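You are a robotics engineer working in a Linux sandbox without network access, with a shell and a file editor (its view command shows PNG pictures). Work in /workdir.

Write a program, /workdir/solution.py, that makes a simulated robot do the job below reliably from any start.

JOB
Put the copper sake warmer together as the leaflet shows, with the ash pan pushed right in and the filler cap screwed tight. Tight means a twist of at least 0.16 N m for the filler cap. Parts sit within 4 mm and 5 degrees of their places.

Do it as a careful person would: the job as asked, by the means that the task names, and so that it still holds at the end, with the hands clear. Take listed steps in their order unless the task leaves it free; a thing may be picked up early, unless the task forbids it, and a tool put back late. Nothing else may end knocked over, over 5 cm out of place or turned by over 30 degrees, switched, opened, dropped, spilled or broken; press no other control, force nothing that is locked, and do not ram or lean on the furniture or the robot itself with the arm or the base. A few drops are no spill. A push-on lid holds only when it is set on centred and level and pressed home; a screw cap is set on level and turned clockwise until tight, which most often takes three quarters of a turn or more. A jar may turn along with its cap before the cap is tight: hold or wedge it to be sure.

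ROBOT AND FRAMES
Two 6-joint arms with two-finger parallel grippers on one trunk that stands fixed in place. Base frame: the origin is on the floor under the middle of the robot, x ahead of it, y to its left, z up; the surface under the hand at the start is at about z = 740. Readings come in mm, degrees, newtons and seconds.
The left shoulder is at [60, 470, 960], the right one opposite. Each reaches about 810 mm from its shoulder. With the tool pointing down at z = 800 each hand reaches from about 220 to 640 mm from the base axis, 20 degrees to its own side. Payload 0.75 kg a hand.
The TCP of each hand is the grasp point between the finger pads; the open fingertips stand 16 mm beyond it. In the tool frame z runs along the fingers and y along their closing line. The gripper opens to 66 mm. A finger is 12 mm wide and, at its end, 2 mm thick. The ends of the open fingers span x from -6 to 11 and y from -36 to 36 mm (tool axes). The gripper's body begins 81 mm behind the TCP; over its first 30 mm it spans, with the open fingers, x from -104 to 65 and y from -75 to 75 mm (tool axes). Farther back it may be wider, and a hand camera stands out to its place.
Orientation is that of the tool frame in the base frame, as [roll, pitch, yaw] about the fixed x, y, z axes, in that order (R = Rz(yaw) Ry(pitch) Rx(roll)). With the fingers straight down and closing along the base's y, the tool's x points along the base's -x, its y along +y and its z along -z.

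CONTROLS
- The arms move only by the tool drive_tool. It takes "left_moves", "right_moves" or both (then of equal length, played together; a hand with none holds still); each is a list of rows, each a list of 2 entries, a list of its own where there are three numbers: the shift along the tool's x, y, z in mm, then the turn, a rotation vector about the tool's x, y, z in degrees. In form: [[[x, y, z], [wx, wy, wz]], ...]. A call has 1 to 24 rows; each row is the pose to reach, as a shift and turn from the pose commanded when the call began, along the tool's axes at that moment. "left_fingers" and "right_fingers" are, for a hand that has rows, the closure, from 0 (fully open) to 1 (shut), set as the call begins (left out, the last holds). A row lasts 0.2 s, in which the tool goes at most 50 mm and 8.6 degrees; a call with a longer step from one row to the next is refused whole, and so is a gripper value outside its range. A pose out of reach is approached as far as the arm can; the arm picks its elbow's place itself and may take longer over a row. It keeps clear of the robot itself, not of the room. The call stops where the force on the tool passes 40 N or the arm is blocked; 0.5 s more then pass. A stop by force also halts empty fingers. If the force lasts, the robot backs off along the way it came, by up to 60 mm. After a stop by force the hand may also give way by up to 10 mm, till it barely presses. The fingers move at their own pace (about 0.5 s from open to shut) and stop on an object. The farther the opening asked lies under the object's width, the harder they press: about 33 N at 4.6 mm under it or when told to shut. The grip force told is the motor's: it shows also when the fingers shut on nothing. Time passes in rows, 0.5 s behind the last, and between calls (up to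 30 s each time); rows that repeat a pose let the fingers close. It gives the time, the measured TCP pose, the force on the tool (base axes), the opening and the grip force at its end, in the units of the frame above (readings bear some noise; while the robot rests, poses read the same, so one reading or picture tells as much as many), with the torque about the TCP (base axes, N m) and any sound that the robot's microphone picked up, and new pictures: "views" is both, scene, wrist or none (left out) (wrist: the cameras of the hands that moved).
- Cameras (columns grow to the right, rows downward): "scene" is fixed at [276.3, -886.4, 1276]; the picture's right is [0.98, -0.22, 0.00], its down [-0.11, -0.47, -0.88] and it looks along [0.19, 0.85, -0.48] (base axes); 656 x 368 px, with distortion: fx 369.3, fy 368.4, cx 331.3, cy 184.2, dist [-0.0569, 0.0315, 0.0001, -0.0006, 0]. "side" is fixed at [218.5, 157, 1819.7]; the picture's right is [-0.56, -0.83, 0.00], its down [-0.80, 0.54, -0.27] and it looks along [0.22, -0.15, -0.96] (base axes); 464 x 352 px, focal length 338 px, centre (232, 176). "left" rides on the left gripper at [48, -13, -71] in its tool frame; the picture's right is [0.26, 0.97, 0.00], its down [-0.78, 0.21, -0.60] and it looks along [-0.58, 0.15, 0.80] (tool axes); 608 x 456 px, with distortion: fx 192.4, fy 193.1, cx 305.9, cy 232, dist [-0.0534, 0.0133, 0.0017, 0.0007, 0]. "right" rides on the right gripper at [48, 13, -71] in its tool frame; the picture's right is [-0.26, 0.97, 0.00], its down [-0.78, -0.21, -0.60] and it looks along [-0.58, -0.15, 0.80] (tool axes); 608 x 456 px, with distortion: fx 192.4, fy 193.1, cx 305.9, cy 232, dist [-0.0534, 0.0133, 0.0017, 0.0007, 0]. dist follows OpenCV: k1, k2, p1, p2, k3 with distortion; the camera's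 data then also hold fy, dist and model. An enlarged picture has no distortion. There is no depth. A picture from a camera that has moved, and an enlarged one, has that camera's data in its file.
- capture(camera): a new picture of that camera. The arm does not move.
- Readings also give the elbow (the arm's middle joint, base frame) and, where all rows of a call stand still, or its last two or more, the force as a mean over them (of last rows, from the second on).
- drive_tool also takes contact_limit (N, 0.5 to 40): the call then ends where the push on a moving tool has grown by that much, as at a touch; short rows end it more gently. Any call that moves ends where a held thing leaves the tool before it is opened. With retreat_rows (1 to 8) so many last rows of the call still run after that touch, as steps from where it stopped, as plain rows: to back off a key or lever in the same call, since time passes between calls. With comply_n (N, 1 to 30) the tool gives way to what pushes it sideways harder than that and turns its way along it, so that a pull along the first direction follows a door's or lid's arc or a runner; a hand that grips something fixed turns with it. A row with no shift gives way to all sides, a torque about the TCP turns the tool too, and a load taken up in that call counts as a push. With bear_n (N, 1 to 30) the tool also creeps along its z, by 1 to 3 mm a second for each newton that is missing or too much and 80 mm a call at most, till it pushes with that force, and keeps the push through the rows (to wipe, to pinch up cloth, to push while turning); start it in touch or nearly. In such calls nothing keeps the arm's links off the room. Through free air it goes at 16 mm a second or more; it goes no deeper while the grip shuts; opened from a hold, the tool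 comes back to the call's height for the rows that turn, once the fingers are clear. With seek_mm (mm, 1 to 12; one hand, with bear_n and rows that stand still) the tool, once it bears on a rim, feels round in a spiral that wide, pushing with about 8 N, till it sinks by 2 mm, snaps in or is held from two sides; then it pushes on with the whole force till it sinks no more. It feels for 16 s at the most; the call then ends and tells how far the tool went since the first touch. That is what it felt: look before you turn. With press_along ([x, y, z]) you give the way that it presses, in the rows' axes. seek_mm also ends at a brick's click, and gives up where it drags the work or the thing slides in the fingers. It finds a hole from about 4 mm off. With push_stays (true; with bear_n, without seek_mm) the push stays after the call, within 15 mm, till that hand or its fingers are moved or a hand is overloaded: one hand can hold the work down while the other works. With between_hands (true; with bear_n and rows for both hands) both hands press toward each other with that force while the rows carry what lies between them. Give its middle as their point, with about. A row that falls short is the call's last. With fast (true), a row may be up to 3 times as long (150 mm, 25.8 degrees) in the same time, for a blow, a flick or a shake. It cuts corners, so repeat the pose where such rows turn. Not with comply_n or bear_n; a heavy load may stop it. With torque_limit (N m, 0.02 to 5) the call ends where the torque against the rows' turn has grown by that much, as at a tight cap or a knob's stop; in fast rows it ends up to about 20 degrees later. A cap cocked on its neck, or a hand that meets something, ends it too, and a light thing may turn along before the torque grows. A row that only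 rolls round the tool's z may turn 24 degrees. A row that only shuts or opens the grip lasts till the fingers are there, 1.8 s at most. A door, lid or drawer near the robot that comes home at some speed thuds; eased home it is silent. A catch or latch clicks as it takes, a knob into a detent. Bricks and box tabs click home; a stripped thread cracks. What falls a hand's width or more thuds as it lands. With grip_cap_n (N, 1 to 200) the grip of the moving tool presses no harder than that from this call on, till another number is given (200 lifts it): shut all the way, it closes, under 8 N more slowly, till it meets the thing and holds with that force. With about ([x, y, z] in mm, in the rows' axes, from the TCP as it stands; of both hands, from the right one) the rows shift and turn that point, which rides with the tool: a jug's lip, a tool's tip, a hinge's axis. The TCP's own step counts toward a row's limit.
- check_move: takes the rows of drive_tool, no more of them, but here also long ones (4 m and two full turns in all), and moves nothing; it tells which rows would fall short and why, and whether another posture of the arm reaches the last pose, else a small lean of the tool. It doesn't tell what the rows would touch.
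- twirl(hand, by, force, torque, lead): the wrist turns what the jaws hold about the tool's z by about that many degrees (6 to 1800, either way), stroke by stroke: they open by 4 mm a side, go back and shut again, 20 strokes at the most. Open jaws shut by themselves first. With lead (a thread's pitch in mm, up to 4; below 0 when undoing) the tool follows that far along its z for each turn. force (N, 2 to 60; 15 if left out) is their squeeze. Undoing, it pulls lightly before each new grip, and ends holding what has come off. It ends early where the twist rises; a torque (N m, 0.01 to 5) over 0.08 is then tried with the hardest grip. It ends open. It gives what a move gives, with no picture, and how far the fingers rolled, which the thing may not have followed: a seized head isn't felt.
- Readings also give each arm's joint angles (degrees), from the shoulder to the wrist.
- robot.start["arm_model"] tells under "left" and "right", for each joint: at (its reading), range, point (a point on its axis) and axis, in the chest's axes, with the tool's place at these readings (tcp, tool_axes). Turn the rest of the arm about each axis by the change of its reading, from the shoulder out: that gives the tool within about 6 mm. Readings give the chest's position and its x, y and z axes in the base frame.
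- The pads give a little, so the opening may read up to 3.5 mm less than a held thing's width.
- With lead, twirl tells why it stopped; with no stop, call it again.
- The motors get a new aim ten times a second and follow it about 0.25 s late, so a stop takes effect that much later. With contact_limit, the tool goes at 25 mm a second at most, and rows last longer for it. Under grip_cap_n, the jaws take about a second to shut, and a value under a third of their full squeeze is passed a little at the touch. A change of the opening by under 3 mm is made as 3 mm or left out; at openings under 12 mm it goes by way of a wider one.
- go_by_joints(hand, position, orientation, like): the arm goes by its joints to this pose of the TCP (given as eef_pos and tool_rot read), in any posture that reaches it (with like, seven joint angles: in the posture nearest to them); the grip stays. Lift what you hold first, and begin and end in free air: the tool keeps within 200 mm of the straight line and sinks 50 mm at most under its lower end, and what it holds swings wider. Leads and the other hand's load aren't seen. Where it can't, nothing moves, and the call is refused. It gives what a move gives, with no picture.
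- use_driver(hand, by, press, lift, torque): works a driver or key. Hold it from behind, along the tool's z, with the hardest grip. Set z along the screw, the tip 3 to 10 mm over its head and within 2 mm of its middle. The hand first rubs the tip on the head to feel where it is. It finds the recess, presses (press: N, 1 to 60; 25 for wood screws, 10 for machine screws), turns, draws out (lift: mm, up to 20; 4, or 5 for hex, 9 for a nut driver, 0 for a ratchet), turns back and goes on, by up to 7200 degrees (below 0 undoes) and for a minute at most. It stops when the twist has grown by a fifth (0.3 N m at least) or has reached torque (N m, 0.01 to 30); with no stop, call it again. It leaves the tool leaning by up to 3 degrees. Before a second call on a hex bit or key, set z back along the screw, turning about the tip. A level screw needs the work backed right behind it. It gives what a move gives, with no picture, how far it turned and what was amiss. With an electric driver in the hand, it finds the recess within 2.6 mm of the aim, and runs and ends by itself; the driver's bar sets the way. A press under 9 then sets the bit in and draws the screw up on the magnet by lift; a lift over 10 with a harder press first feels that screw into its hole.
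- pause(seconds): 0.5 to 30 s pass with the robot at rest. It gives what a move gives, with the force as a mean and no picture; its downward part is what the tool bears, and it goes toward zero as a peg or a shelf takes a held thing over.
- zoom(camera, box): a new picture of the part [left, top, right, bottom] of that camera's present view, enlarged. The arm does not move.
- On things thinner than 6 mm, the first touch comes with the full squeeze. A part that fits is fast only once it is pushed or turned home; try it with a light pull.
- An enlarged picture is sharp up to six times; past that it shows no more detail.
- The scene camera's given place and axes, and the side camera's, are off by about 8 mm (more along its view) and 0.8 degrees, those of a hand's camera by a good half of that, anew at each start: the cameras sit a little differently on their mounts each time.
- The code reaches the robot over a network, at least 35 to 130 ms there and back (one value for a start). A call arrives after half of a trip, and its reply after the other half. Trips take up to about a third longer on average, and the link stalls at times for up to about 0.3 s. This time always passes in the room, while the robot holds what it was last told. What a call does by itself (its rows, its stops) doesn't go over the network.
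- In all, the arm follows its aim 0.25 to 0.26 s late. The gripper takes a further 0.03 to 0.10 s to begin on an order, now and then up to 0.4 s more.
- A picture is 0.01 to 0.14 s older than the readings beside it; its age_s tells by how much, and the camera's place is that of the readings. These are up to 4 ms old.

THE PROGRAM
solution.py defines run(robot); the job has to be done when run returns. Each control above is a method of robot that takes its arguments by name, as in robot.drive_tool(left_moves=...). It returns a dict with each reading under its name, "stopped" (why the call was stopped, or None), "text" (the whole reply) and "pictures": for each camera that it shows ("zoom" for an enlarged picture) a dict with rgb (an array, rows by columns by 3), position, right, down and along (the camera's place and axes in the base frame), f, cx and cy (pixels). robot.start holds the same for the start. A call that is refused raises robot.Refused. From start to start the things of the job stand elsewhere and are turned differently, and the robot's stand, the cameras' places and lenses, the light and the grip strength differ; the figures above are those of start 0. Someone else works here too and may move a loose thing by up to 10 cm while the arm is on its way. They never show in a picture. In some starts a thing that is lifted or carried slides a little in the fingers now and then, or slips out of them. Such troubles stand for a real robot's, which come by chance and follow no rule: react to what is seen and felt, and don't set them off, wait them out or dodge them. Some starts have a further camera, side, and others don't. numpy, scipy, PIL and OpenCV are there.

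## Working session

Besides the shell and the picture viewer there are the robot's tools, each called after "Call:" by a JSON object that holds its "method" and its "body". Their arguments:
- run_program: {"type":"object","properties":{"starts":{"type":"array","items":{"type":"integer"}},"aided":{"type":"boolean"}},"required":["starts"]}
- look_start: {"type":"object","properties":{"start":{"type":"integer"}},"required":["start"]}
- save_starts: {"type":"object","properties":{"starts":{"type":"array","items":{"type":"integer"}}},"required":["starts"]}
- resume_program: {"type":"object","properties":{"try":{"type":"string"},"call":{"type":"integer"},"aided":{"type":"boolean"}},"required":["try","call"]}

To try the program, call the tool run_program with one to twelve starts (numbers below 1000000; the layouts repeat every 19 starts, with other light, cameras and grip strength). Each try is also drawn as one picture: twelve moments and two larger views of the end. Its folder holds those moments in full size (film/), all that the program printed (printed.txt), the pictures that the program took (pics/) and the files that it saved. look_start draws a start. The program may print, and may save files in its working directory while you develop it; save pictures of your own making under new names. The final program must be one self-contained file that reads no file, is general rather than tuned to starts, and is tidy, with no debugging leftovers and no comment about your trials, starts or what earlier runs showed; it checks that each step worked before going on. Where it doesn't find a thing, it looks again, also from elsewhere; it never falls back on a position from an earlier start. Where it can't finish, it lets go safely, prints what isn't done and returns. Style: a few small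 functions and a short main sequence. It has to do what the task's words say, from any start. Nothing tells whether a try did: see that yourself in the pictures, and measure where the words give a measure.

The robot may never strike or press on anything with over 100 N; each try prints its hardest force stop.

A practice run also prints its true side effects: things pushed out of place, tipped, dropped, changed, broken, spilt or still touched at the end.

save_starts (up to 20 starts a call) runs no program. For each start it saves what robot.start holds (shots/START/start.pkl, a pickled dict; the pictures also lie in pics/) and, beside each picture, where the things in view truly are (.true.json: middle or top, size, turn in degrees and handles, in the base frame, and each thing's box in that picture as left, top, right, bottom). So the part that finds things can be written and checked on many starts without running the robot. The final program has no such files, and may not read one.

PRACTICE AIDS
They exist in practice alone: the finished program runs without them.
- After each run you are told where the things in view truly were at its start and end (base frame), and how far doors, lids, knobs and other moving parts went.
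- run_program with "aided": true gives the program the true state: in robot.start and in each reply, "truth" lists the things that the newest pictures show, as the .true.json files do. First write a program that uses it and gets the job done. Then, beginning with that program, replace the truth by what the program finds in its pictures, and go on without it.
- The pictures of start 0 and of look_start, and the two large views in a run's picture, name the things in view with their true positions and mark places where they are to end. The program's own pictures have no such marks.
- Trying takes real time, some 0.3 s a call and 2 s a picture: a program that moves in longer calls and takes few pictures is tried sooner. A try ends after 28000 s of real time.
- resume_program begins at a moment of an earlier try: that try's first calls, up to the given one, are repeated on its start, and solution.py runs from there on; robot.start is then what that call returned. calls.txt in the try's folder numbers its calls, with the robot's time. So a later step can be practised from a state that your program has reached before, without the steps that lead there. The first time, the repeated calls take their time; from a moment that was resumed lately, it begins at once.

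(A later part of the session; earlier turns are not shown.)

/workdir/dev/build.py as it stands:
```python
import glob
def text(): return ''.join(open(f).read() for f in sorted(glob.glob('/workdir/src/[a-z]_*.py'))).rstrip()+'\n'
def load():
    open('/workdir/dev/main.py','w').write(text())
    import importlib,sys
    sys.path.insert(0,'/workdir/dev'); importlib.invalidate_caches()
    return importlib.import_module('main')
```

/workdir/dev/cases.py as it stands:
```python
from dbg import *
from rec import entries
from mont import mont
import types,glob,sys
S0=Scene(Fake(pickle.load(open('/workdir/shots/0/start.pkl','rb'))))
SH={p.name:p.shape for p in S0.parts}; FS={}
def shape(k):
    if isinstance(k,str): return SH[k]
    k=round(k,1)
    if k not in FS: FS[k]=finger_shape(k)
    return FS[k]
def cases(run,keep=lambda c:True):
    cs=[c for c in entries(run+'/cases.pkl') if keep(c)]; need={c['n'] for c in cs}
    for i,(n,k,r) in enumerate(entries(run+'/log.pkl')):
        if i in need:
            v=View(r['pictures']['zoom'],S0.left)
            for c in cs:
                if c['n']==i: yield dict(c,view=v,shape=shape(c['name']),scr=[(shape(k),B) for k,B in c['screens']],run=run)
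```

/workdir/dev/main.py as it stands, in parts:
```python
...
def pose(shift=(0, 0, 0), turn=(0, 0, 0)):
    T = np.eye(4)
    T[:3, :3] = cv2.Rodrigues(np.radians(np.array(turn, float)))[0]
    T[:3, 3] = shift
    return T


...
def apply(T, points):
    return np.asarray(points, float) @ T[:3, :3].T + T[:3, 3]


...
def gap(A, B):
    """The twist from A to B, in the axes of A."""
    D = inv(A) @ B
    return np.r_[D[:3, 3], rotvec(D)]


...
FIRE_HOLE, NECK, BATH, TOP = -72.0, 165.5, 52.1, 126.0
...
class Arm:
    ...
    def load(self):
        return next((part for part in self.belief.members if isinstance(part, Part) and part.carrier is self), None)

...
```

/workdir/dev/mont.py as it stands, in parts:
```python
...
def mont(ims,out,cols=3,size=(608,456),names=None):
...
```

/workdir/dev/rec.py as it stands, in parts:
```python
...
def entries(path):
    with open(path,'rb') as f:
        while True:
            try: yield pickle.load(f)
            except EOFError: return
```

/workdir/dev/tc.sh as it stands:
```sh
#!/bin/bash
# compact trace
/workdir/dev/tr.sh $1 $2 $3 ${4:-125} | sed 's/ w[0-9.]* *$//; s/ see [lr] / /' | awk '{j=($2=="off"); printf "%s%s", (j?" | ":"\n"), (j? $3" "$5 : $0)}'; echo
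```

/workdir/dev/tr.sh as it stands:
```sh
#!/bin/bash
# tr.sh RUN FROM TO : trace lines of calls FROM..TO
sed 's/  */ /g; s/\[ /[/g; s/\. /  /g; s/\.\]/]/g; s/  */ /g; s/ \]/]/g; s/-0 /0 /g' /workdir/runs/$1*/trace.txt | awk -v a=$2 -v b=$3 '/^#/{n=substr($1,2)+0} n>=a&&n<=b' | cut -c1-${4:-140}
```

```bash
cd /workdir; dev/tc.sh 039_start10 152 235 150
```

```text
#152 body 0.75 n626 [-2.3 0.2 -0.2 -0.2 0.1 -0.3]
#152 DONE the body
#152 CHECKPOINT 2
#152 slide_in
#152 take left ash pan tilt30 hd90
#153 mv r [-49 -242 16] miss [-0.4 -2.3 1.4 0.9 -0.3 -0.1] F [9 7 1]
#154 mv r [-48 -240 14] miss [-1.8 0.6 -0.8 0.8 0 0.3] F [8 1 3]
#154 mv r [-98 -484 31] miss [-1.8 0.6 -0.8 0.8 0 0.3] F [8 1 3]
#155 grip 34 -> 34.2
#156 mv l [67 54 -68] miss [2.2 -1.7 -2.2 -0.4 0.3 0.1] F [1 0 6]
#157 mv l [-2 2 -143] miss [1 2.6 -0.5 -0.2 -0.2 0] F [1 1 1]
#158 ash pan 0.78 n341 [-2.1 1.2 1.2 0.1 0.3 0.1]
#159 mv l [0 -1 -37] miss [0.8 1.3 1.5 0.6 -0.1 0.5] F [1 0 2]
#160 ash pan 0.86 n257 [-0.5 -1.9 -0.9 -0.3 0.1 0.1]
#161 mv l [-3 -1 -1] miss [-0.5 -0.8 -0.5 -0.4 0.1 -0.3] F [1 -2 1]
#162 ash pan 0.86 n255 [-0.1 0 0.2 0 0 0]
#163 mv l [18 0 -30] miss [1.5 0.6 1.1 0 -0.4 0.2] F [-6 -2 5]
#164 mv l [-1 -1 -1] miss [-1.4 0 -0.8 0.3 0.2 0] F [2 2 2]
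#165 grip 0 -> 15.4
#166 mv l [0 0 60] miss [-3.4 -1.6 -2.6 -0.1 0.9 0.1] F [1 2 -4]
#167 ash pan 0.83 n131 [-0.1 0 1 1.3 -0.2 -0.4]
#167 carry ash pan
#168 mv l [0 0 101] miss [-1.7 1.2 -0.6 0.2 0.1 -0.2] F [1 0 -10]
#169 mv l [-91 -391 1] miss [3.3 5.3 -4.2 1.5 -0.8 0.6] F [-4 9 -3]
#170 mv l [-3 -5 -80] miss [0.3 -2.4 -0.1 -0.2 0.1 -0] F [0 -2 4]
#171 grip 66 -> 65.8
#172 mv r [26 241 -34] miss [2.7 -0.2 -2.8 -0.9 0.2 -0.1] F [-6 -5 -1]
#173 mv r [23 241 -32] miss [-0.4 -0.9 -5 -0.7 0 0.1] F [-6 -9 -1]
#173 mv r [52 482 -69] miss [-0.4 -0.9 -5 -0.7 0 0.1] F [-6 -9 -1]
#174 mv r [0 1 -115] miss [0.4 0.9 -0.3 -0.4 0 0.2] F [0 0 5]
#175 body 0.80 n85 [-0.8 0.6 0.5 0.3 0.1 -0]
#176 mv l [10 0 -58] miss [2 0.6 1 -0.2 0.1 0] F [-4 7 4]
#176 line_up ash pan body
#177 body 0.87 n44 [0 0 -0.1 0 0 -0]
#177 ash pan 0.89 n344 [-0.5 -0.5 -1.1 -0.9 0.2 0.1]
#178 body hidden
#178 ash pan 0.82 n123 [0 -0.3 -0.1 -0.2 -0.1 0] | 2.3 13.8
#179 mv l [8 -2 0] miss [-0.4 -1 -0.2 0 -0.1 -0.2] F [-3 6 4]
#180 body 0.87 n36 [0 0 0 0 0 0]
#180 ash pan 0.87 n341 [-0.2 0.3 -0.1 0 0.1 0]
#181 body hidden
#181 ash pan 0.81 n130 [0 -0.2 0 0 -0.1 0] | 1.8 4.9
#182 mv l [3 1 1] miss [0.4 -2.1 1.9 -0.5 -0.4 0.4] F [0 3 -5]
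#183 body 0.82 n17 [0 0.1 0 0 0 0]
#183 ash pan 0.85 n364 [0.2 0.1 -0.2 0 0 -0.1]
#184 body hidden
#184 ash pan 0.83 n116 [0.1 0 0.2 0.2 0 -0.1] | 3.6 1.0
#185 mv l [-1 3 -1] miss [0.3 0.8 -0.1 0.1 0.1 -0.4] F [4 -8 -7]
#186 body 0.84 n25 [0 -0.1 0 0 0 0]
#186 ash pan 0.85 n349 [-0.1 -0.2 -0.1 -0.1 0 -0]
#187 body hidden
#187 ash pan 0.81 n129 [0 0 0 0 0 -0] | 1.4 2.3
#188 mv l [6 -2 -0] miss [-1.7 1.1 -0.7 -0.5 0.6 1.9] F [-15 11 5]
#189 body 0.80 n34 [-0.2 0.4 0.1 0 0 0]
#189 ash pan 0.79 n324 [-0.2 0.2 0.8 1 0 1] | 6.4 -1.5
#190 mv l [-6 1 2] miss [-0.5 0.7 -1.3 0.1 0.4 0.4] F [5 -8 -9]
#190 line_up ash pan body
#191 body 0.87 n39 [0 -0.1 0 0 0 -0]
#191 ash pan 0.85 n340 [-0.6 0.1 -0.1 0.1 0 -0.3]
#192 body hidden
#192 ash pan 0.81 n130 [-0.4 0 0.6 -0.1 0 0.1] | 3.5 5.2
#193 mv l [2 -2 2] miss [0.6 -0.7 1.6 0 -0.3 -0.1] F [0 2 -8]
#194 body 0.70 n16 [0 0 0 0 0 -0]
#194 ash pan 0.81 n362 [0.2 0 -0.3 0 0 -0.1]
#195 body hidden
#195 ash pan 0.81 n114 [0 0 0.2 0.1 0 -0] | 2.0 1.2
#196 mv l [-1 1 -1] miss [0.6 -0.3 1.2 0 -0.3 -0.2] F [4 -9 -8]
#197 body 0.77 n17 [0.1 0 0 0 0 0]
#197 ash pan 0.82 n359 [-0.1 -0.1 0 -0.1 0 0]
#198 body hidden
#198 ash pan 0.80 n129 [0 0 0 0 0 0] | 1.1 1.7
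#199 mv l [6 0 -2] miss [-2.4 3.3 -2.4 0.2 0.4 0.6] F [-15 11 5]
#200 body 0.72 n36 [-0.7 1.1 0.3 0 0 0]
#200 ash pan 0.76 n330 [2 -0.1 2.6 2.2 -0.6 -0.1] | 2.8 0.6
#201 mv l [-4 0 3] miss [0.5 1.2 -0.5 -0.1 0.2 0.5] F [1 1 -8]
#201 line_up ash pan body
#202 body 0.80 n37 [0.4 -0.7 -0.1 0 0 0]
#202 ash pan 0.85 n330 [-1 0.8 -0.3 0.7 0.1 -0.8]
#203 body hidden
#203 ash pan 0.81 n130 [0.5 0.3 1.6 -0.1 0 0.1] | 2.3 3.1
#204 mv l [0 -3 2] miss [1.1 -0.2 1.6 -0.2 -0.5 -0] F [-3 8 1]
#205 body 0.79 n17 [0 -0.1 0 0 0 0]
#205 ash pan 0.85 n320 [-0.2 0.1 0 0 0 0]
#206 body hidden
#206 ash pan 0.79 n116 [0.1 0 0.1 0.1 0 -0.1] | 2.0 0.9
#207 mv l [-1 0 -1] miss [0.6 -0.6 0.6 0.1 -0.1 0.1] F [-2 6 3]
#208 body 0.75 n18 [0.1 -0.1 0 0 0 0]
#208 ash pan 0.85 n345 [-0.1 0 -0.2 -0.1 0 0]
#209 body hidden
#209 ash pan 0.84 n115 [0 -0.1 -0.1 -0.1 0 0] | 0.7 1.3
#210 mv l [5 0 -1] miss [0.6 -0.5 0.9 -0.1 0.6 0.3] F [-13 11 6]
#211 body hidden
#211 ash pan 0.79 n316 [0 0.1 0.3 0.5 0.4 -0] | 0.9 -4.6
#212 body 0.69 n291 [0.2 -0.6 -0.1 0 0 -0.2]
#212 ash pan 0.73 n318 [-0.2 0.1 -0.1 0 0.2 -0.1] | 0.8 94.9
#213 mv l [9 -1 -1] miss [-8.1 -1 -3 0.3 0.9 0.6] F [-17 12 6]
#214 body 0.68 n314 [0.1 0.2 0 0 0 -0.1]
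#214 ash pan 0.73 n317 [-0.5 0.1 1.7 2.5 0.2 0.8] | 0.5 94.5
#215 mv l [9 0 1] miss [-3.1 0 -2.1 -0.1 0.6 0.8] F [-16 9 4]
#216 body 0.63 n287 [0.5 2.2 0.1 0 0 -0.4]
#216 ash pan 0.69 n286 [0.4 -0.5 -0.2 0.1 0 -0.4] | 1.0 92.3
#217 mv l [9 0 2] miss [0.5 2.2 -1.3 0.1 0.7 0.6] F [-15 9 5]
#218 body 0.34/0.69 n274 [0.7 5.7 0 0 0 -2]
#218 ash pan 0.70 n268 [0.3 -0.7 -0.4 -0.6 -0.3 -0.4] | 1.7 92.8
#219 mv l [9 2 2] miss [4.6 3.6 -1.8 0 0.6 0.4] F [-6 -6 -9]
#220 body 0.27/0.73 n249 [-0.4 7.5 0 0 0 -2.6]
#220 ash pan 0.74 n302 [0.2 -0.7 0.2 -0.1 0 -0.4] | 1.3 92.2
#221 mv l [9 2 2] miss [5.4 4.2 -0.3 -0.1 0.5 0.5] F [-13 2 -4]
#221 leave left ash pan body
#222 mv l [0 0 0] miss [0 -0.5 0 0 0.3 -0.1] F [-1 1 -7]
#223 grip 34 -> 34.2
#224 mv l [-14 4 42] miss [1.3 -0.1 1 -0.2 0.1 0.5] F [6 -9 -6]
#225 body 0.80 n23 [0.6 0.2 0.1 0 0 -0]
#225 ash pan 0.18 n132 NO
#225 LEFT ash pan [0 0 0 0 0 -0]
#225 SETBACK the ash pan is not where it was
#225 recover
#226 mv l [0 0 0] miss [-0.8 0.4 0.6 0 0 0] F [4 -6 -6]
#227 grip 50.2 -> 50.4
#228 mv l [-14 4 42] miss [-0.6 -0.4 -0.2 0 -0.1 -0.1] F [5 -10 -5]
#229 mv r [0 0 0] miss [0 0 0 0 0 0] F [0 -1 1]
#230 grip 66 -> 65.8
#231 mv r [-9 -15 41] miss [0.3 -0.7 1 0.1 -0.3 -0.4] F [6 10 -4]
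#232 mv r [0 0 84] miss [0.9 -1.2 1.1 0.1 -0.1 -0.2] F [1 2 -6]
#233 mv r [-20 -232 34] miss [-0.3 -1.2 -0.1 0.8 0.3 -0.2] F [5 3 -2]
#234 mv r [-20 -231 34] miss [0.7 0.4 -0.9 0.8 0.1 0.3] F [-6 1 -5]
#234 mv r [-40 -463 69] miss [0.7 0.4 -0.9 0.8 0.1 0.3] F [-6 1 -5]
```

```bash
cd /workdir; ls runs/039_start10/pics | head -100 | tr '\n' ' '; cat dev/mont.py; cat dev/rec.py; cat dev/dbg.py; cat dev/dims.py
```

```text
000_left.json 000_left.png 000_right.json 000_right.png 000_scene.json 000_scene.png 000_side.json 000_side.png 004_zoom.json 004_zoom.png 007_zoom.json 007_zoom.png 009_zoom.json 009_zoom.png 012_zoom.json 012_zoom.png 014_zoom.json 014_zoom.png 017_zoom.json 017_zoom.png 021_zoom.json 021_zoom.png 023_zoom.json 023_zoom.png 026_zoom.json 026_zoom.png 028_zoom.json 028_zoom.png 031_zoom.json 031_zoom.png 033_zoom.json 033_zoom.png 040_zoom.json 040_zoom.png 042_zoom.json 042_zoom.png 047_zoom.json 047_zoom.png 052_zoom.json 052_zoom.png 058_zoom.json 058_zoom.png 066_zoom.json 066_zoom.png 068_zoom.json 068_zoom.png 073_zoom.json 073_zoom.png 078_zoom.json 078_zoom.png 084_zoom.json 084_zoom.png 092_zoom.json 092_zoom.png 094_zoom.json 094_zoom.png 100_zoom.json 100_zoom.png 104_zoom.json 104_zoom.png 110_zoom.json 110_zoom.png 120_zoom.json 120_zoom.png 122_zoom.json 122_zoom.png 126_zoom.json 126_zoom.png 131_zoom.json 131_zoom.png 137_zoom.json 137_zoom.png 146_zoom.json 146_zoom.png 148_zoom.json 148_zoom.png 150_zoom.json 150_zoom.png 162_zoom.json 162_zoom.png 169_zoom.json 169_zoom.png 171_zoom.json 171_zoom.png 182_zoom.json 182_zoom.png 189_zoom.json 189_zoom.png 191_zoom.json 191_zoom.png 193_zoom.json 193_zoom.png 198_zoom.json 198_zoom.png 207_zoom.json 207_zoom.png 210_zoom.json 210_zoom.png 211_zoom.json 211_zoom.png import cv2,numpy as np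,sys
def mont(ims,out,cols=3,size=(608,456),names=None):
    r=[]
    for k,i in enumerate(ims):
        s=min(size[0]/i.shape[1],size[1]/i.shape[0]); i=cv2.resize(i,None,fx=s,fy=s,interpolation=cv2.INTER_AREA if s<1 else cv2.INTER_CUBIC)
        c=np.zeros((size[1],size[0],3),np.uint8); i=i[:size[1],:size[0]]; c[:i.shape[0],:i.shape[1]]=i
        if names is not None: cv2.putText(c,str(names[k]),(4,16),0,0.55,(0,255,255),1,cv2.LINE_AA)
        r.append(c)
    while len(r)%cols: r.append(r[0]*0)
    cv2.imwrite(out,np.vstack([np.hstack(r[i:i+cols]) for i in range(0,len(r),cols)]))
if __name__=='__main__':
    mont([cv2.imread(f) for f in sys.argv[3:]],sys.argv[1],int(sys.argv[2]),names=[f.split('/')[-1] for f in sys.argv[3:]])
import pickle,time
class Recorder:
    """Passes calls on to the robot and keeps them."""
    def __init__(s,robot): s.robot=robot; s.start=robot.start; s.Refused=robot.Refused; s.n=0; s.file=open('log.pkl','wb'); s.put(('start',{},robot.start))
    def put(s,e): pickle.dump(e,s.file); s.file.flush()
    def __getattr__(s,name):
        if name.startswith('__'): raise AttributeError(name)
        def f(**k):
            r=getattr(s.robot,name)(**k); s.n+=1; s.last=r; s.put((name,k,r)); return r
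        return f
def entries(path):
    with open(path,'rb') as f:
        while True:
            try: yield pickle.load(f)
            except EOFError: return
import pickle,numpy as np,cv2
import build; M=build.load()
from main import *
np.set_printoptions(precision=2,suppress=True,linewidth=220)
KEY={'copper warmer body':'body','ash pan':'ash pan','iron fire pot':'fire pot','charcoal briquette':'briquette','snack grill':'grill','bath cover':'bath cover','tin beaker':'beaker','beaker lid':'beaker lid','sake thermometer':'thermometer','filler cap':'filler cap'}
def tpose(t):
    T=pose([*t['centre'][:2],t['foot_top_z'][0]],[0,0,t['yaw']])
    return T@pose([-27.5,0,0]) if KEY[t['name']]=='body' else T
class Fake:
    def __init__(s,start): s.start=start
def overlay(S,view,things,k=1,gain=.6,text=''):
    im=(255*(view.rgb[:,:,::-1]/255.)**gain).astype(np.uint8); im=cv2.resize(im,None,fx=k,fy=k,interpolation=cv2.INTER_CUBIC)
    for th in things:
        th,T,col=th if isinstance(th,tuple) else (th,inv(view.arm.camera.world)@th.world,(0,255,0))
        E=visible(view,th.shape,T,S.screens(view.arm,th))
        for u in (view.pixels(apply(T,E[:,:3]))+.5)*k-.5: cv2.circle(im,tuple((u*16).round().astype(int)),10,col,-1,cv2.LINE_AA,4)
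    cv2.putText(im,text,(4,im.shape[0]-8),0,.55,(0,255,255),1,cv2.LINE_AA)
    return im
def undistorted(p,f=None):
    K=np.array([[p['f'],0,p['cx']],[0,p['fy'],p['cy']],[0,0,1]]); K2=K.copy(); K2[1,1]=p['f']
    return dict(p,rgb=cv2.undistort(p['rgb'],K,np.array(p['dist']),None,K2))
from cases import *
def refine(make,D,sd,groups,scales=(4,3,2,1.5,1,1,.8),verbose=True):
    """groups: list of dict(T=T_cam_obj, S=prior cov, views=[(view,screens,C)]). make(**D)."""
    keys=[k for k in D if sd.get(k,sd.get('*',0))>0]; D=dict(D); D0=dict(D); n=len(keys); N=n+6*len(groups)
    for g in groups: g['T0']=g['T']
    for sc in scales:
        H=np.zeros((N,N)); b=np.zeros(N); shares=[]
        shp=[make(**D)]+[make(**{**D,k:D[k]+1e-3}) for k in keys]
        for i,k in enumerate(keys): w=1/sd.get(k,sd.get('*'))**2; H[i,i]=w; b[i]=w*(D0[k]-D[k])
        for gi,g in enumerate(groups):
            sl=np.r_[np.arange(n),n+6*gi+np.arange(6)]; W=inv(g['S']); H[np.ix_(sl[n:],sl[n:])]+=W; b[sl[n:]]+=W@gap(g['T'],g['T0'])
            for v,screens,C in g['views']:
                T=C@g['T']; eye=inv(T)[:3,3]
                E=shp[0].outline(eye); ok=v.contains(apply(T,E[:,:3]))&~shp[0].hides(E[:,:3],eye,-.15)
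                for s,back in screens: ok[ok]&=~s.hides(apply(back@T,E[ok,:3]),back[:3,3],.5)
                if ok.sum()<5: continue
                U,nr,wt,ch=v.linearise(E[ok],T); JD=[]
                s2=sc*max(0.7,0.25*v.f/np.median(apply(T,E[ok,:3])[:,2]))
                for s in shp[1:]:
                    E2=s.outline(eye); JD.append(((v.pixels(apply(T,E2[ok,:3]))-U)*nr).sum(1)/1e-3 if len(E2)==len(E) else np.zeros(ok.sum()))
                J=np.c_[np.array(JD).T,np.einsum('ij,ijk->ik',nr,ch)]
                pl,st=edge_peaks(v,U,nr,int(2.5*s2)+2); near=st*np.exp(-.5*(pl/s2)**2); w=J.T*wt/(near.sum(1)+.25)/(3*s2**2)
                H[np.ix_(sl,sl)]+=w*near.sum(1)@J; b[sl]+=w@(near*pl).sum(1); shares.append((st*np.exp(-.5*(pl/1.4/s2*sc)**2)).max(1).mean())
        d=solve(H,b)
        for i,k in enumerate(keys): D[k]+=d[i]
        for gi,g in enumerate(groups): g['T']=g['T']@nudge(d[n+6*gi:n+6*gi+6])
    e=np.sqrt(np.diag(inv(H)))
    if verbose: print(' '.join(f'{k}={D[k]:.2f}({e[i]:.2f})' for i,k in enumerate(keys)),'share',np.mean(shares).round(3))
    return D
def groups(name,runs,keep=lambda c:True,least=.5,S=(2,2,2,1.5,1.5,1.5)):
    out=[]
    for run in sorted(sum((glob.glob('/workdir/runs/%s*'%a) for a in runs),[])):
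        if os.path.exists(run+'/cases.pkl'):
            for c in cases(run,lambda c:c['name']==name and c['ok'] and c['share']>least and norm(c['T'][:3,3])<(400 if name=='body' else 230) and keep(c)):
                out.append(dict(T=c['T'],S=np.diag(S)**2.,views=[(c['view'],c['scr'],np.eye(4))],n='%s:%d'%(run.split('/')[-1][:3],c['n'])))
    return out
def show(gs,shape,out='/tmp/m.jpg',cols=3,gain=.6):
    ims=[]
    for g in gs:
        v,scr,C=g['views'][0]; T=C@g['T']; im=(255*(v.rgb[:,:,::-1]/255.)**gain).astype(np.uint8); E=visible(v,shape,T,scr)
        for u in v.pixels(apply(T,E[:,:3])): cv2.circle(im,tuple((u*16).round().astype(int)),10,(0,255,0),-1,cv2.LINE_AA,4)
        ims.append(im)
    mont(ims,out,cols,names=[g['n'] for g in gs])
import os
```

View /workdir/runs/039_start10/ov/175.jpg

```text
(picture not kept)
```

```bash
cd /workdir; cat > /tmp/a1.py <<'E'
import sys; sys.path.insert(0,'/workdir/dev')
import rec,cv2,numpy as np
def pics(run,ns):
    out={}
    for i,e in enumerate(rec.entries('/workdir/runs/%s/log.pkl'%run)):
        if i in ns: out[i]=e[2]['pictures']['zoom']['rgb']
        if i>max(ns): break
    return out
if __name__=='__main__':
    P=pics('039_start10',[175,177,180,211])
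    g=lambda im:(255*(im[:,:,::-1]/255.)**.45).astype(np.uint8)
    from mont import mont
    mont([cv2.resize(g(P[175])[70:250,180:420],None,fx=2.53,fy=2.53,interpolation=cv2.INTER_CUBIC),g(P[177]),g(P[180]),g(P[211])],'/tmp/m.jpg',2)
E
python3 /tmp/a1.py
```

```text
(no output)
```

View /tmp/m.jpg

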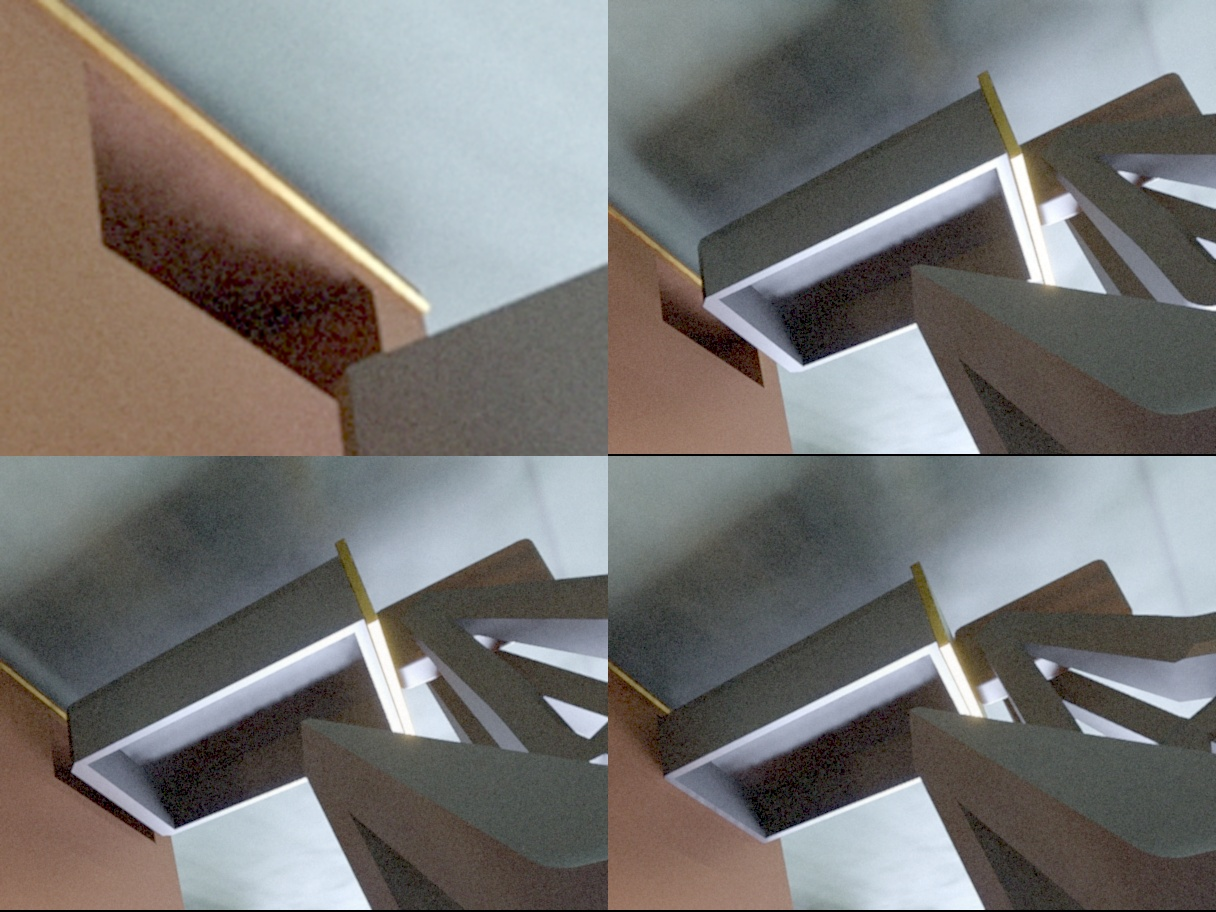

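```bash
cd /workdir; cat > /tmp/a2.py <<'E'
from a1 import *
from mont import mont
P=pics('039_start10',[177,180,183,208,211,214,216,220])
g=lambda im:(255*(im[:,:,::-1]/255.)**.45).astype(np.uint8)
ims=[cv2.resize(g(P[n])[220:400,20:260],None,fx=2.53,fy=2.53,interpolation=cv2.INTER_CUBIC) for n in (177,180,208,211)]+[g(P[214]),g(P[220])]
mont(ims,'/tmp/m.jpg',3,names=[177,180,208,211,214,220])
E
cd /tmp; python3 a2.py
```

```text
(no output)
```

View /tmp/m.jpg

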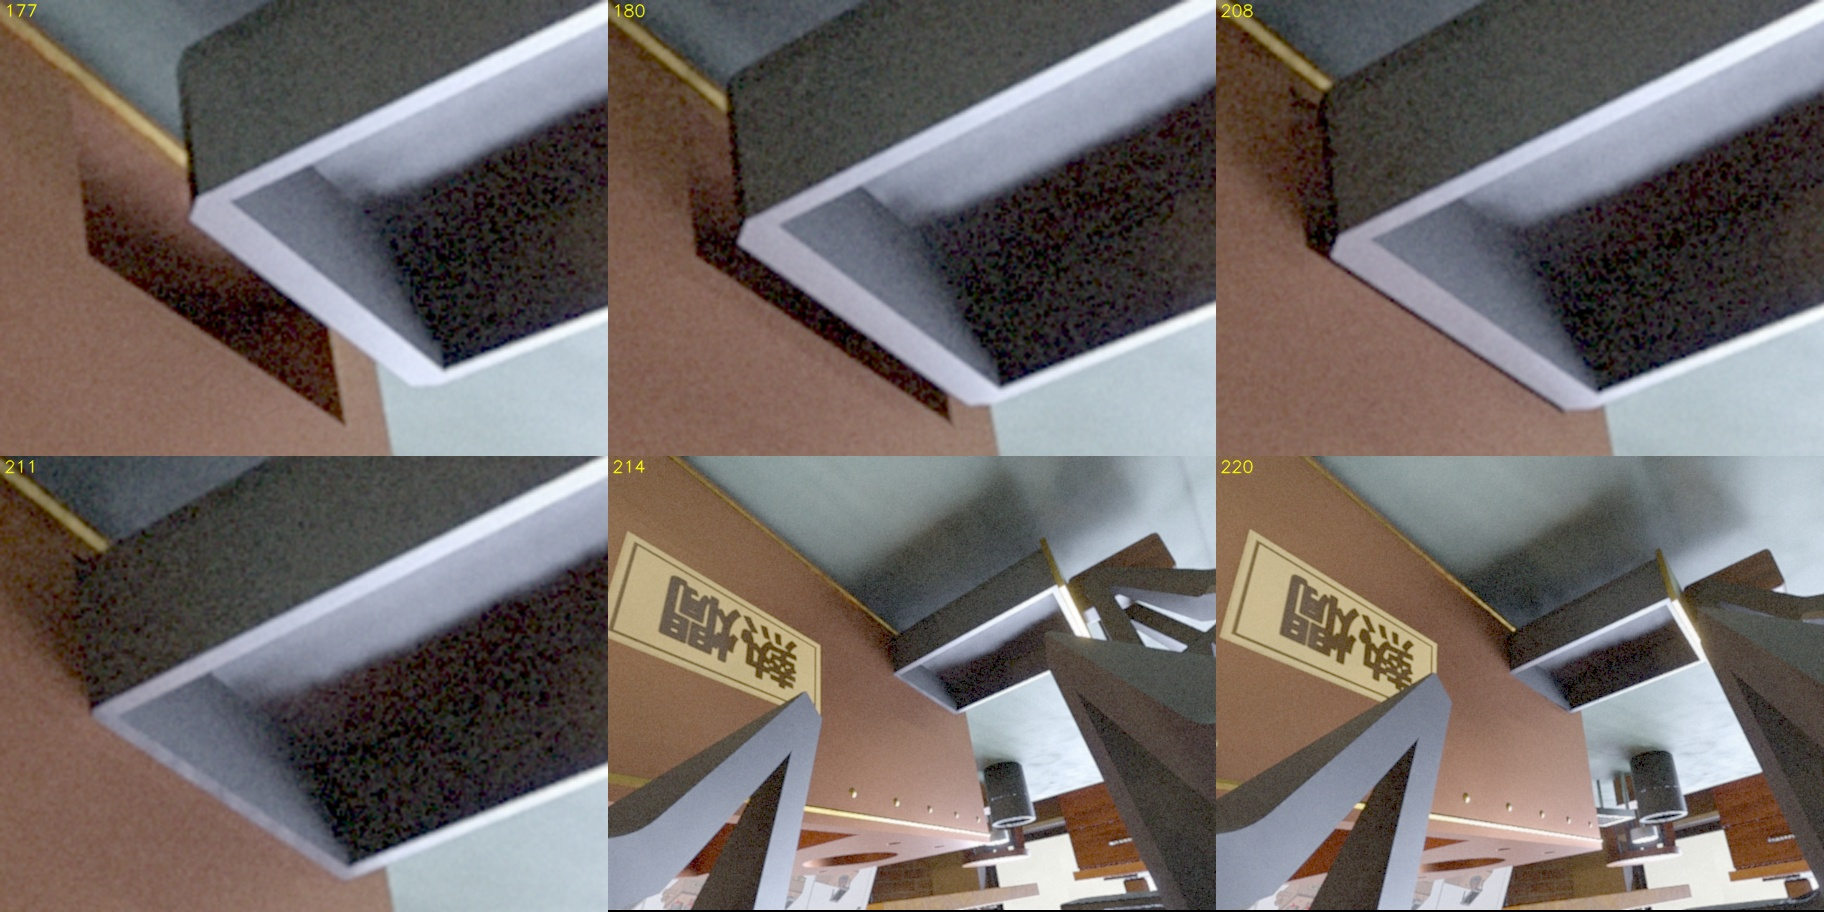

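```bash
cd /workdir; cat dev/cases.py | head -30; grep -l "DONE the ash pan\|LEFT ash pan" runs/*/trace.txt; cat > /tmp/a3.py <<'E'
import sys; sys.path.insert(0,'/workdir/dev')
from dbg import *
import glob
def ent(f):
    with open(f,'rb') as h:
        while True:
            try: yield pickle.load(h)
            except EOFError: return
run=glob.glob('/workdir/runs/%s*'%sys.argv[1])[0]; a,b=int(sys.argv[2]),int(sys.argv[3])
place=pose((FIRE_HOLE,-47.4,13))
for c in ent(run+'/cases.pkl'):
    if c['name']=='ash pan' and a<=c['n']<=b:
        B=[inv(T) for k,T in c['screens'] if k=='body'][0]
        rel=inv(B)@c['T']; g=gap(place,rel); nose_=apply(rel,(0,74,12.3))-apply(place,(0,74,12.3))
        print(c['n'],'%.2f'%c['share'],'nose',nose_.round(1),'rot',g[3:].round(1))
E
python3 /tmp/a3.py 039_start10 176 222
```

```text
from dbg import *
from rec import entries
from mont import mont
import types,glob,sys
S0=Scene(Fake(pickle.load(open('/workdir/shots/0/start.pkl','rb'))))
SH={p.name:p.shape for p in S0.parts}; FS={}
def shape(k):
    if isinstance(k,str): return SH[k]
    k=round(k,1)
    if k not in FS: FS[k]=finger_shape(k)
    return FS[k]
def cases(run,keep=lambda c:True):
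    cs=[c for c in entries(run+'/cases.pkl') if keep(c)]; need={c['n'] for c in cs}
    for i,(n,k,r) in enumerate(entries(run+'/log.pkl')):
        if i in need:
            v=View(r['pictures']['zoom'],S0.left)
            for c in cs:
                if c['n']==i: yield dict(c,view=v,shape=shape(c['name']),scr=[(shape(k),B) for k,B in c['screens']],run=run)
runs/022_start9/trace.txt
runs/025_start9/trace.txt
runs/028_start9/trace.txt
runs/039_start10/trace.txt
runs/039_start12/trace.txt
177 0.89 nose [  -1.4 -113.7   -0.2] rot [-0.9 -0.   0.1]
178 0.82 nose [  -0.7 -113.8   -1.1] rot [-1.  -0.1  0. ]
180 0.87 nose [   1.2 -105.3    1. ] rot [ 0.1  0.1 -0.2]
181 0.81 nose [   1.6 -104.9    0.3] rot [ 0.   0.1 -0.2]
183 0.85 nose [   1.4 -101.6    3.6] rot [ 0.5 -0.4  0.4]
184 0.83 nose [   2.3 -101.     3.4] rot [ 0.6 -0.4  0.2]
186 0.85 nose [  -0.2 -102.5    0.4] rot [-0.2  0.1 -0.4]
187 0.81 nose [   0.2 -102.3   -0.3] rot [-0.2  0.1 -0.4]
189 0.79 nose [ -6.  -98.5   0.3] rot [ 0.5 -0.6  3. ]
191 0.85 nose [  -1.6 -105.6   -1.1] rot [-0.3  0.   0.1]
192 0.81 nose [  -1.3 -105.2   -1.7] rot [-0.4  0.   0.1]
194 0.81 nose [   1.3 -101.7    3.4] rot [ 0.3  0.  -0.2]
195 0.81 nose [   1.6 -101.2    2.9] rot [ 0.3  0.  -0.2]
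197 0.82 nose [   0.7 -101.8    3. ] rot [ 0.2  0.1 -0.2]
198 0.80 nose [   1.  -101.7    2. ] rot [ 0.1  0.1 -0.2]
200 0.76 nose [  -1.4 -100.6    2. ] rot [ 1.8 -0.5  0.5]
202 0.85 nose [  -2.2 -103.6    1.2] rot [ 0.5 -0.  -0.3]
203 0.81 nose [  -1.8 -103.1    0.8] rot [ 0.5  0.  -0.3]
205 0.85 nose [   0.1 -101.1    4.1] rot [ 0.5 -0.1  0. ]
206 0.79 nose [   0.6 -100.9    3.4] rot [ 0.6 -0.1 -0.1]
208 0.85 nose [   0.3 -101.7    2. ] rot [-0.   0.1  0.1]
209 0.84 nose [   0.5 -101.3    0.9] rot [-0.2  0.1  0.2]
211 0.79 nose [  0.  -95.4   0.7] rot [-0.   0.2  0.2]
212 0.73 nose [  0.  -94.9   0.6] rot [0.  0.4 0.4]
214 0.73 nose [ -0.2 -94.5  -0. ] rot [1.6 0.5 1.3]
216 0.69 nose [ -0.9 -92.3  -0. ] rot [2.1 0.2 1.5]
218 0.70 nose [ -1.4 -92.8  -0.4] rot [1.4 0.2 2.4]
220 0.74 nose [ -1.2 -92.2  -0.2] rot [ 1.4 -0.1  2.5]
```

```bash
cd /workdir; dev/tc.sh 039_start12 141 260 120 | grep -v "body hidden" | tail -62 | head -50; python3 /tmp/a3.py 039_start12 170 240 | tail -22
```

```text
#218 mv l [2 0 -1] miss [0 -2.3 0.5 -0.1 -0.3 -0.1] F [-4 8 2]
#219 body 0.75 n18 [0.1 -0.1 0 0 0 0]
#219 ash pan 0.84 n329 [-0.2 -0.2 -0.1 -0.1 0.1 -0]
#220 ash pan 0.84 n125 [0 0 0.1 0 0 0] | 1.5 1.8
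#221 mv l [0 1 -0] miss [0.6 2.3 -0.6 -0.2 0.2 -0] F [5 -9 -8]
#222 body 0.91 n36 [0.2 -0.3 -0.1 0 0 0]
#222 ash pan 0.84 n327 [0 0.4 0.1 0 0.1 -0]
#223 ash pan 0.86 n125 [0 -0.1 0 0.1 0 -0] | 3.1 1.6
#224 mv l [-2 -3 1] miss [0.9 1.1 0.4 0 0.1 -0.1] F [-4 8 1]
#225 body 0.83 n20 [0.1 -0.1 0 0 0 -0]
#225 ash pan 0.83 n327 [0 0 0 0 0 -0]
#226 ash pan 0.86 n125 [0 0 0 0 0 0] | 1.3 1.6
#227 mv l [5 -4 -1] miss [-2 2.1 -2 0.3 0.4 0.1] F [-17 15 3]
#228 body 0.77 n36 [-0.6 0.9 0.2 0 0 -0.1]
#228 ash pan 0.84 n292 [0.3 0.2 1.6 2.9 0 -0.2] | 2.5 -0.0
#229 mv l [-4 2 3] miss [0.3 -1.8 -0.1 -0.2 -0.2 0.4] F [0 0 -10]
#229 line_up ash pan body
#230 body 0.84 n36 [0.5 -0.7 -0.2 0 0 0]
#230 ash pan 0.83 n326 [-0.4 0.2 0.3 0.1 0.1 -0.1]
#231 ash pan 0.83 n128 [0.1 0.4 1.6 0.1 0 0] | 1.7 3.3
#232 mv l [1 -1 1] miss [0.4 -0.6 1.7 0 0.3 -0.2] F [-4 7 1]
#233 body 0.87 n17 [0.1 0 0 0 0 0]
#233 ash pan 0.84 n298 [0 0.6 0.3 0 0 0.1]
#234 ash pan 0.84 n110 [0 -0.2 0 0.1 0 -0] | 1.7 0.8
#235 mv l [-2 0 -2] miss [0.2 0.9 0.8 0.1 0 0.2] F [1 -2 3]
#236 body 0.86 n18 [0.2 -0.1 0 0 0 0]
#236 ash pan 0.84 n324 [0.1 -0.2 -0.4 -0.1 0 -0]
#237 ash pan 0.85 n128 [0 0 0.1 0.1 0 0] | 1.8 2.2
#238 mv l [-1 -1 -0] miss [0.1 1.2 0.1 0.2 0 0.2] F [1 -1 3]
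#239 body 0.90 n19 [0.1 -0.1 0 0 0 0]
#239 ash pan 0.84 n323 [0 0 0 -0.1 0 -0]
#240 ash pan 0.84 n127 [0 0 0 0 0 0] | 2.2 2.4
#241 mv l [-1 -2 -0] miss [1.2 -1.4 -0.2 -0.4 -0.2 -0.1] F [-4 6 3]
#242 body 0.92 n16 [0 0 0 0 0 0]
#242 ash pan 0.86 n290 [0 0.1 0.1 0 0 -0]
#243 ash pan 0.85 n110 [0 0 0 0.1 0 0] | 1.0 0.4
#244 mv l [5 0 -2] miss [1.8 -0.8 0 -0.7 -0.4 0] F [-14 11 4]
#245 ash pan 0.86 n303 [0.5 -0.1 0.3 0 0.1 -0.3] | 2.2 -6.0
#246 body 0.80 n267 [0.7 -0.3 0 0.1 0 -0]
#246 ash pan 0.80 n303 [0 0 -0.1 0 0.1 0] | 1.8 93.7
#247 mv l [9 -2 -0] miss [-7.7 -1.8 -0.3 -0.4 0.5 1.6] F [-21 18 10]
#248 body 0.79 n289 [-0.1 0.3 0 0 0 -0]
#248 ash pan 0.73 n275 [-0.4 0 0.1 0.3 0.1 0.3] | 0.9 92.1
#249 mv l [9 1 0] miss [-3.2 -2.2 -0.8 -0.5 0.3 1.2] F [-20 16 7]
#250 body 0.77 n280 [0.7 2.9 0.1 0 0 -0.5]
#250 ash pan 0.75 n270 [-0.6 0.1 -0.5 0.3 0.2 0.2] | 1.1 89.1
#251 mv l [9 1 1] miss [2 -0.7 -0.9 -0.6 0 0.4] F [-19 13 5]
#252 body 0.30/0.81 n236 [1 6.9 0 0 0 -1.5]
#252 ash pan 0.74 n282 [0.1 0.1 -0.2 -0.2 0 -0.2] | 0.8 86.6
#253 mv l [10 1 1] miss [6.1 -1.1 0.5 -1.3 -0.6 0.4] F [-20 16 3]
208 0.85 nose [  -0.7 -103.1    1.5] rot [-0.3  0.1 -0.1]
209 0.85 nose [  -1.3 -103.1    1.1] rot [-0.3  0.1 -0.1]
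211 0.85 nose [   0.4 -101.8    1.9] rot [-0.1 -0.1  0.2]
212 0.85 nose [  -0.  -101.6    1.7] rot [-0.1 -0.1  0.2]
214 0.85 nose [   1.2 -100.3    2.6] rot [ 2.1 -0.3 -0.1]
216 0.85 nose [   0.8 -104.5    2.6] rot [ 0.2  0.1 -0.1]
217 0.85 nose [   0.6 -104.1    2.3] rot [ 0.3  0.1 -0.2]
219 0.84 nose [   1.4 -101.9    1.6] rot [ 0.2  0.  -0.1]
220 0.84 nose [   0.7 -101.8    1.4] rot [ 0.2  0.  -0.1]
222 0.84 nose [  -3.1 -101.9   -0.1] rot [-0.2 -0.2 -0. ]
223 0.86 nose [  -3.6 -101.6   -0.1] rot [-0.1 -0.2 -0.1]
225 0.83 nose [  -1.9 -101.9    0.9] rot [-0.1 -0.1 -0.1]
226 0.86 nose [  -2.  -101.6    0.8] rot [-0.1 -0.1 -0.1]
228 0.84 nose [  -0.4 -100.     2.2] rot [2.4 0.1 0. ]
230 0.83 nose [  -0.6 -103.5    1.5] rot [ 0.4 -0.   0.3]
231 0.83 nose [  -1.  -103.3    1.5] rot [ 0.4 -0.1  0.3]
233 0.84 nose [   1.2 -101.4    3.6] rot [-0.3 -0.1 -0.1]
234 0.84 nose [   0.4 -100.8    3.8] rot [-0.2 -0.1 -0. ]
236 0.84 nose [  -0.8 -102.6    2.4] rot [-0.1  0.2  0.2]
237 0.85 nose [  -1.2 -102.2    2.2] rot [-0.2  0.2  0.1]
239 0.84 nose [  -1.  -102.7    2. ] rot [-0.1  0.2  0.1]
240 0.84 nose [  -1.5 -102.4    1.9] rot [-0.2  0.2  0.1]
```

```bash
cd /workdir; for r in 022 025 028; do echo == $r; n=$(grep "LEFT ash pan" runs/${r}_start9/trace.txt | head -1| cut -d' ' -f1 | tr -d '#'); dev/tc.sh ${r}_start9 $((n-26)) $((n-3)) 110 | grep -v " body " | cut -c1-110; done
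```

```text
== 022

== 025

== 028
```

```bash
cd /workdir; grep -n "the ash pan\|LEFT ash" runs/02[258]_start9/trace.txt | head; grep -n "slide_in" runs/*/trace.txt | head -20
```

```text
runs/022_start9/trace.txt:61:#190 DONE the ash pan [ 0. -0.  0.  0. -0.  0.]
runs/025_start9/trace.txt:67:#191 DONE the ash pan [-0. -0.  0.  0. -0. -0.]
runs/028_start9/trace.txt:126:#220 DONE the ash pan [-0.9  -0.83  0.43  0.22  0.02 -0.4 ]
runs/016_start4/trace.txt:1:#164 slide_in
runs/018_start9/trace.txt:151:#149 slide_in
runs/018_start9/trace.txt:195:#195 slide_in
runs/019_start9/trace.txt:1:#149 slide_in
runs/022_start9/trace.txt:1:#149 slide_in
runs/023_start9/trace.txt:1:#149 slide_in
runs/023_start9/trace.txt:340:  File "/workdir/dev/main.py", line 1120, in slide_in
runs/025_start9/trace.txt:1:#149 slide_in
runs/026_start9/trace.txt:1:#149 slide_in
runs/027_start9/trace.txt:1:#149 slide_in
runs/028_start9/trace.txt:1:#149 slide_in
runs/039_start10/trace.txt:157:#152 slide_in
runs/039_start10/trace.txt:301:#241 slide_in
runs/039_start10/trace.txt:314:#255 slide_in
runs/039_start10/trace.txt:327:#269 slide_in
runs/039_start11/trace.txt:195:#186 slide_in
runs/039_start11/trace.txt:356:#286 slide_in
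runs/039_start11/trace.txt:378:#303 slide_in
runs/039_start11/trace.txt:401:#321 slide_in
runs/039_start12/trace.txt:143:#141 slide_in
```

```bash
cd /workdir; for r in "022 170 190" "025 170 191" "028 195 220"; do set -- $r; echo == $1; dev/tc.sh ${1}_start9 $2 $3 100 | grep -v " body " | grep "mv\||" | cut -c1-100; done; python3 /tmp/a3.py 028_start9 45 72
```

```text
== 022
#172 mv l [6 1 -3] miss [-0.3 -1.1 0 -0.1 -0.1 -0.1] F [-5 7 2]
#175 mv l [2 1 -0] miss [-0.4 0.2 -0.3 0 -0.1 0.1] F [-4 6 1]
#178 mv l [8 -2 0] miss [-7.6 0.1 -1.9 0.6 0.8 -0.3] F [-11 12 5]
#179 mv l [11 -10 9] miss [-10.4 3.5 -6.5 1.4 1.4 0.3] F [-15 14 5]
#180 mv l [21 9 -9] miss [-1.5 -2.6 -1.5 -0.1 -0.5 -0.9] F [-8 -2 -2] | 4.7 -15.3
#181 mv l [40 -8 2] miss [-6.9 -3.8 -4 0.9 0.5 -1.9] F [-18 11 2]
#183 mv l [47 -12 4] miss [-6.1 -5.1 -1.5 0.1 0.5 -1.7] F [-20 14 3]
#185 mv l [6 6 1] miss [12.5 3.8 3.1 -0.7 -0.8 0.5] F [-12 2 -4] w16.0 [3.84 -1.11 0]
#187 mv l [0 0 0] miss [4.1 3.1 0.9 -0.3 0 1] F [-12 3 -4]
#189 mv l [0 0 45] miss [24.2 14.1 12.2 -2.4 -1.9 4.2] F [1 -1 -8]
== 025
#170 mv l [10 -5 -57] miss [1.4 -2.9 2.4 -0.3 0 0.2] F [-4 6 4]
#173 mv l [8 0 -3] miss [2.2 -3.3 1.7 -0.8 -0.3 -0.2] F [-4 8 2]
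#176 mv l [0 2 -2] miss [0.3 -0.9 0.2 -0.1 -0.2 0.2] F [-3 5 2]
#179 mv l [8 -2 -3] miss [-2 0.4 -1.3 -0.1 0.1 0.3] F [-8 9 5] | 1.7 -4.9
#180 mv l [19 -5 1] miss [-12.1 1 -6.1 0.6 1 0.5] F [-14 14 3]
#182 mv l [46 -12 5] miss [-16.9 2 -6.4 0.8 1.6 1.9] F [-23 20 12]
#184 mv l [57 -13 4] miss [-55.6 11.3 -3.9 0.1 -1.8 2.5] F [5 -6 3] w15.4 stopped in row 7 (left han
#186 mv l [55 -12 4] miss [-51.6 9.7 -3.2 -0.8 -2.6 2.4] F [8 -9 -1] w15.4 stopped in row 6 (left ha
#188 mv l [0 0 0] miss [0 0.1 0.1 0 -0.1 -0] F [7 -8 -1]
#190 mv l [0 0 45] miss [-3.4 2 -2.8 0.3 -0.1 0.2] F [2 -1 -8]
== 028
#195 mv l [12 -5 2] miss [-6 2.3 -5.6 0.8 0.9 -0.1] F [-15 12 4]
#197 mv l [12 -3 5] miss [-3.1 1.9 -4.2 0.6 0.5 -0.1] F [-15 9 2]
#199 mv l [12 -4 4] miss [-5.3 1.8 -4.1 0.9 0.8 -0.1] F [-17 11 6]
#201 mv l [12 -3 4] miss [-1.4 1.2 -3.7 0.7 0.6 0.1] F [-16 10 7]
#203 mv l [11 -4 4] miss [-3.8 1.5 -3.2 0.6 0.5 0.3] F [-19 13 10]
#205 mv l [11 -4 3] miss [-0.1 1.3 -3 0.3 0.4 0.3] F [-18 11 9]
#207 mv l [11 -4 3] miss [-0.3 1.5 -2.7 0.2 0.6 0.2] F [-17 12 5]
#209 mv l [9 -4 3] miss [-0.8 0.8 -2.5 0.3 0.6 0.4] F [-16 13 7]
#211 mv l [1 -1 3] miss [-0.6 0.9 -2.3 0.3 0.6 0.3] F [-1 -6 -5]
#213 mv l [1 -1 2] miss [-0.1 1.3 -2.4 0.2 0.6 0.1] F [-2 -7 -5]
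#215 mv l [0 -1 2] miss [1.3 1.4 -2 -0.1 0.3 0.1] F [-4 -7 -7]
#217 mv l [0 0 0] miss [-0.1 -0.3 0.1 0 0 0] F [-2 1 -6]
#219 mv l [0 0 45] miss [0.2 0.1 -1.7 0.3 0.2 -0.2] F [1 -1 -8]
45 0.69 nose [  0.2 -67.7   0.1] rot [ 1.4  0.2 -0.4]
47 0.65 nose [ -1.  -62.   -0.2] rot [ 3.1  0.1 -0. ]
49 0.63 nose [ -0.2 -53.    1. ] rot [ 3.   0.  -0.5]
51 0.66 nose [  0.4 -46.7   1. ] rot [ 2.9 -0.1 -0.5]
53 0.67 nose [  0.4 -38.1   1.3] rot [ 2.7 -0.1 -0.6]
55 0.71 nose [  0.4 -32.4   1.4] rot [ 2.5 -0.1 -0.4]
57 0.70 nose [ -0.7 -21.7   1.3] rot [ 2.1 -0.1 -0.3]
59 0.72 nose [ -1.  -11.2   0.8] rot [ 1.7  0.2 -0. ]
61 0.68 nose [-1.4 -2.9  0.5] rot [1.4 0.5 0.3]
63 0.69 nose [-2.1 -2.7  0.3] rot [1.3 0.7 0.4]
65 0.69 nose [-2.4 -2.1 -0. ] rot [1.1 0.8 0.5]
67 0.77 nose [-3.3 -0.7  1.2] rot [1.5 0.9 0.6]
71 0.77 nose [-0.4 -0.9  0.7] rot [ 0.2  0.  -0.4]
```

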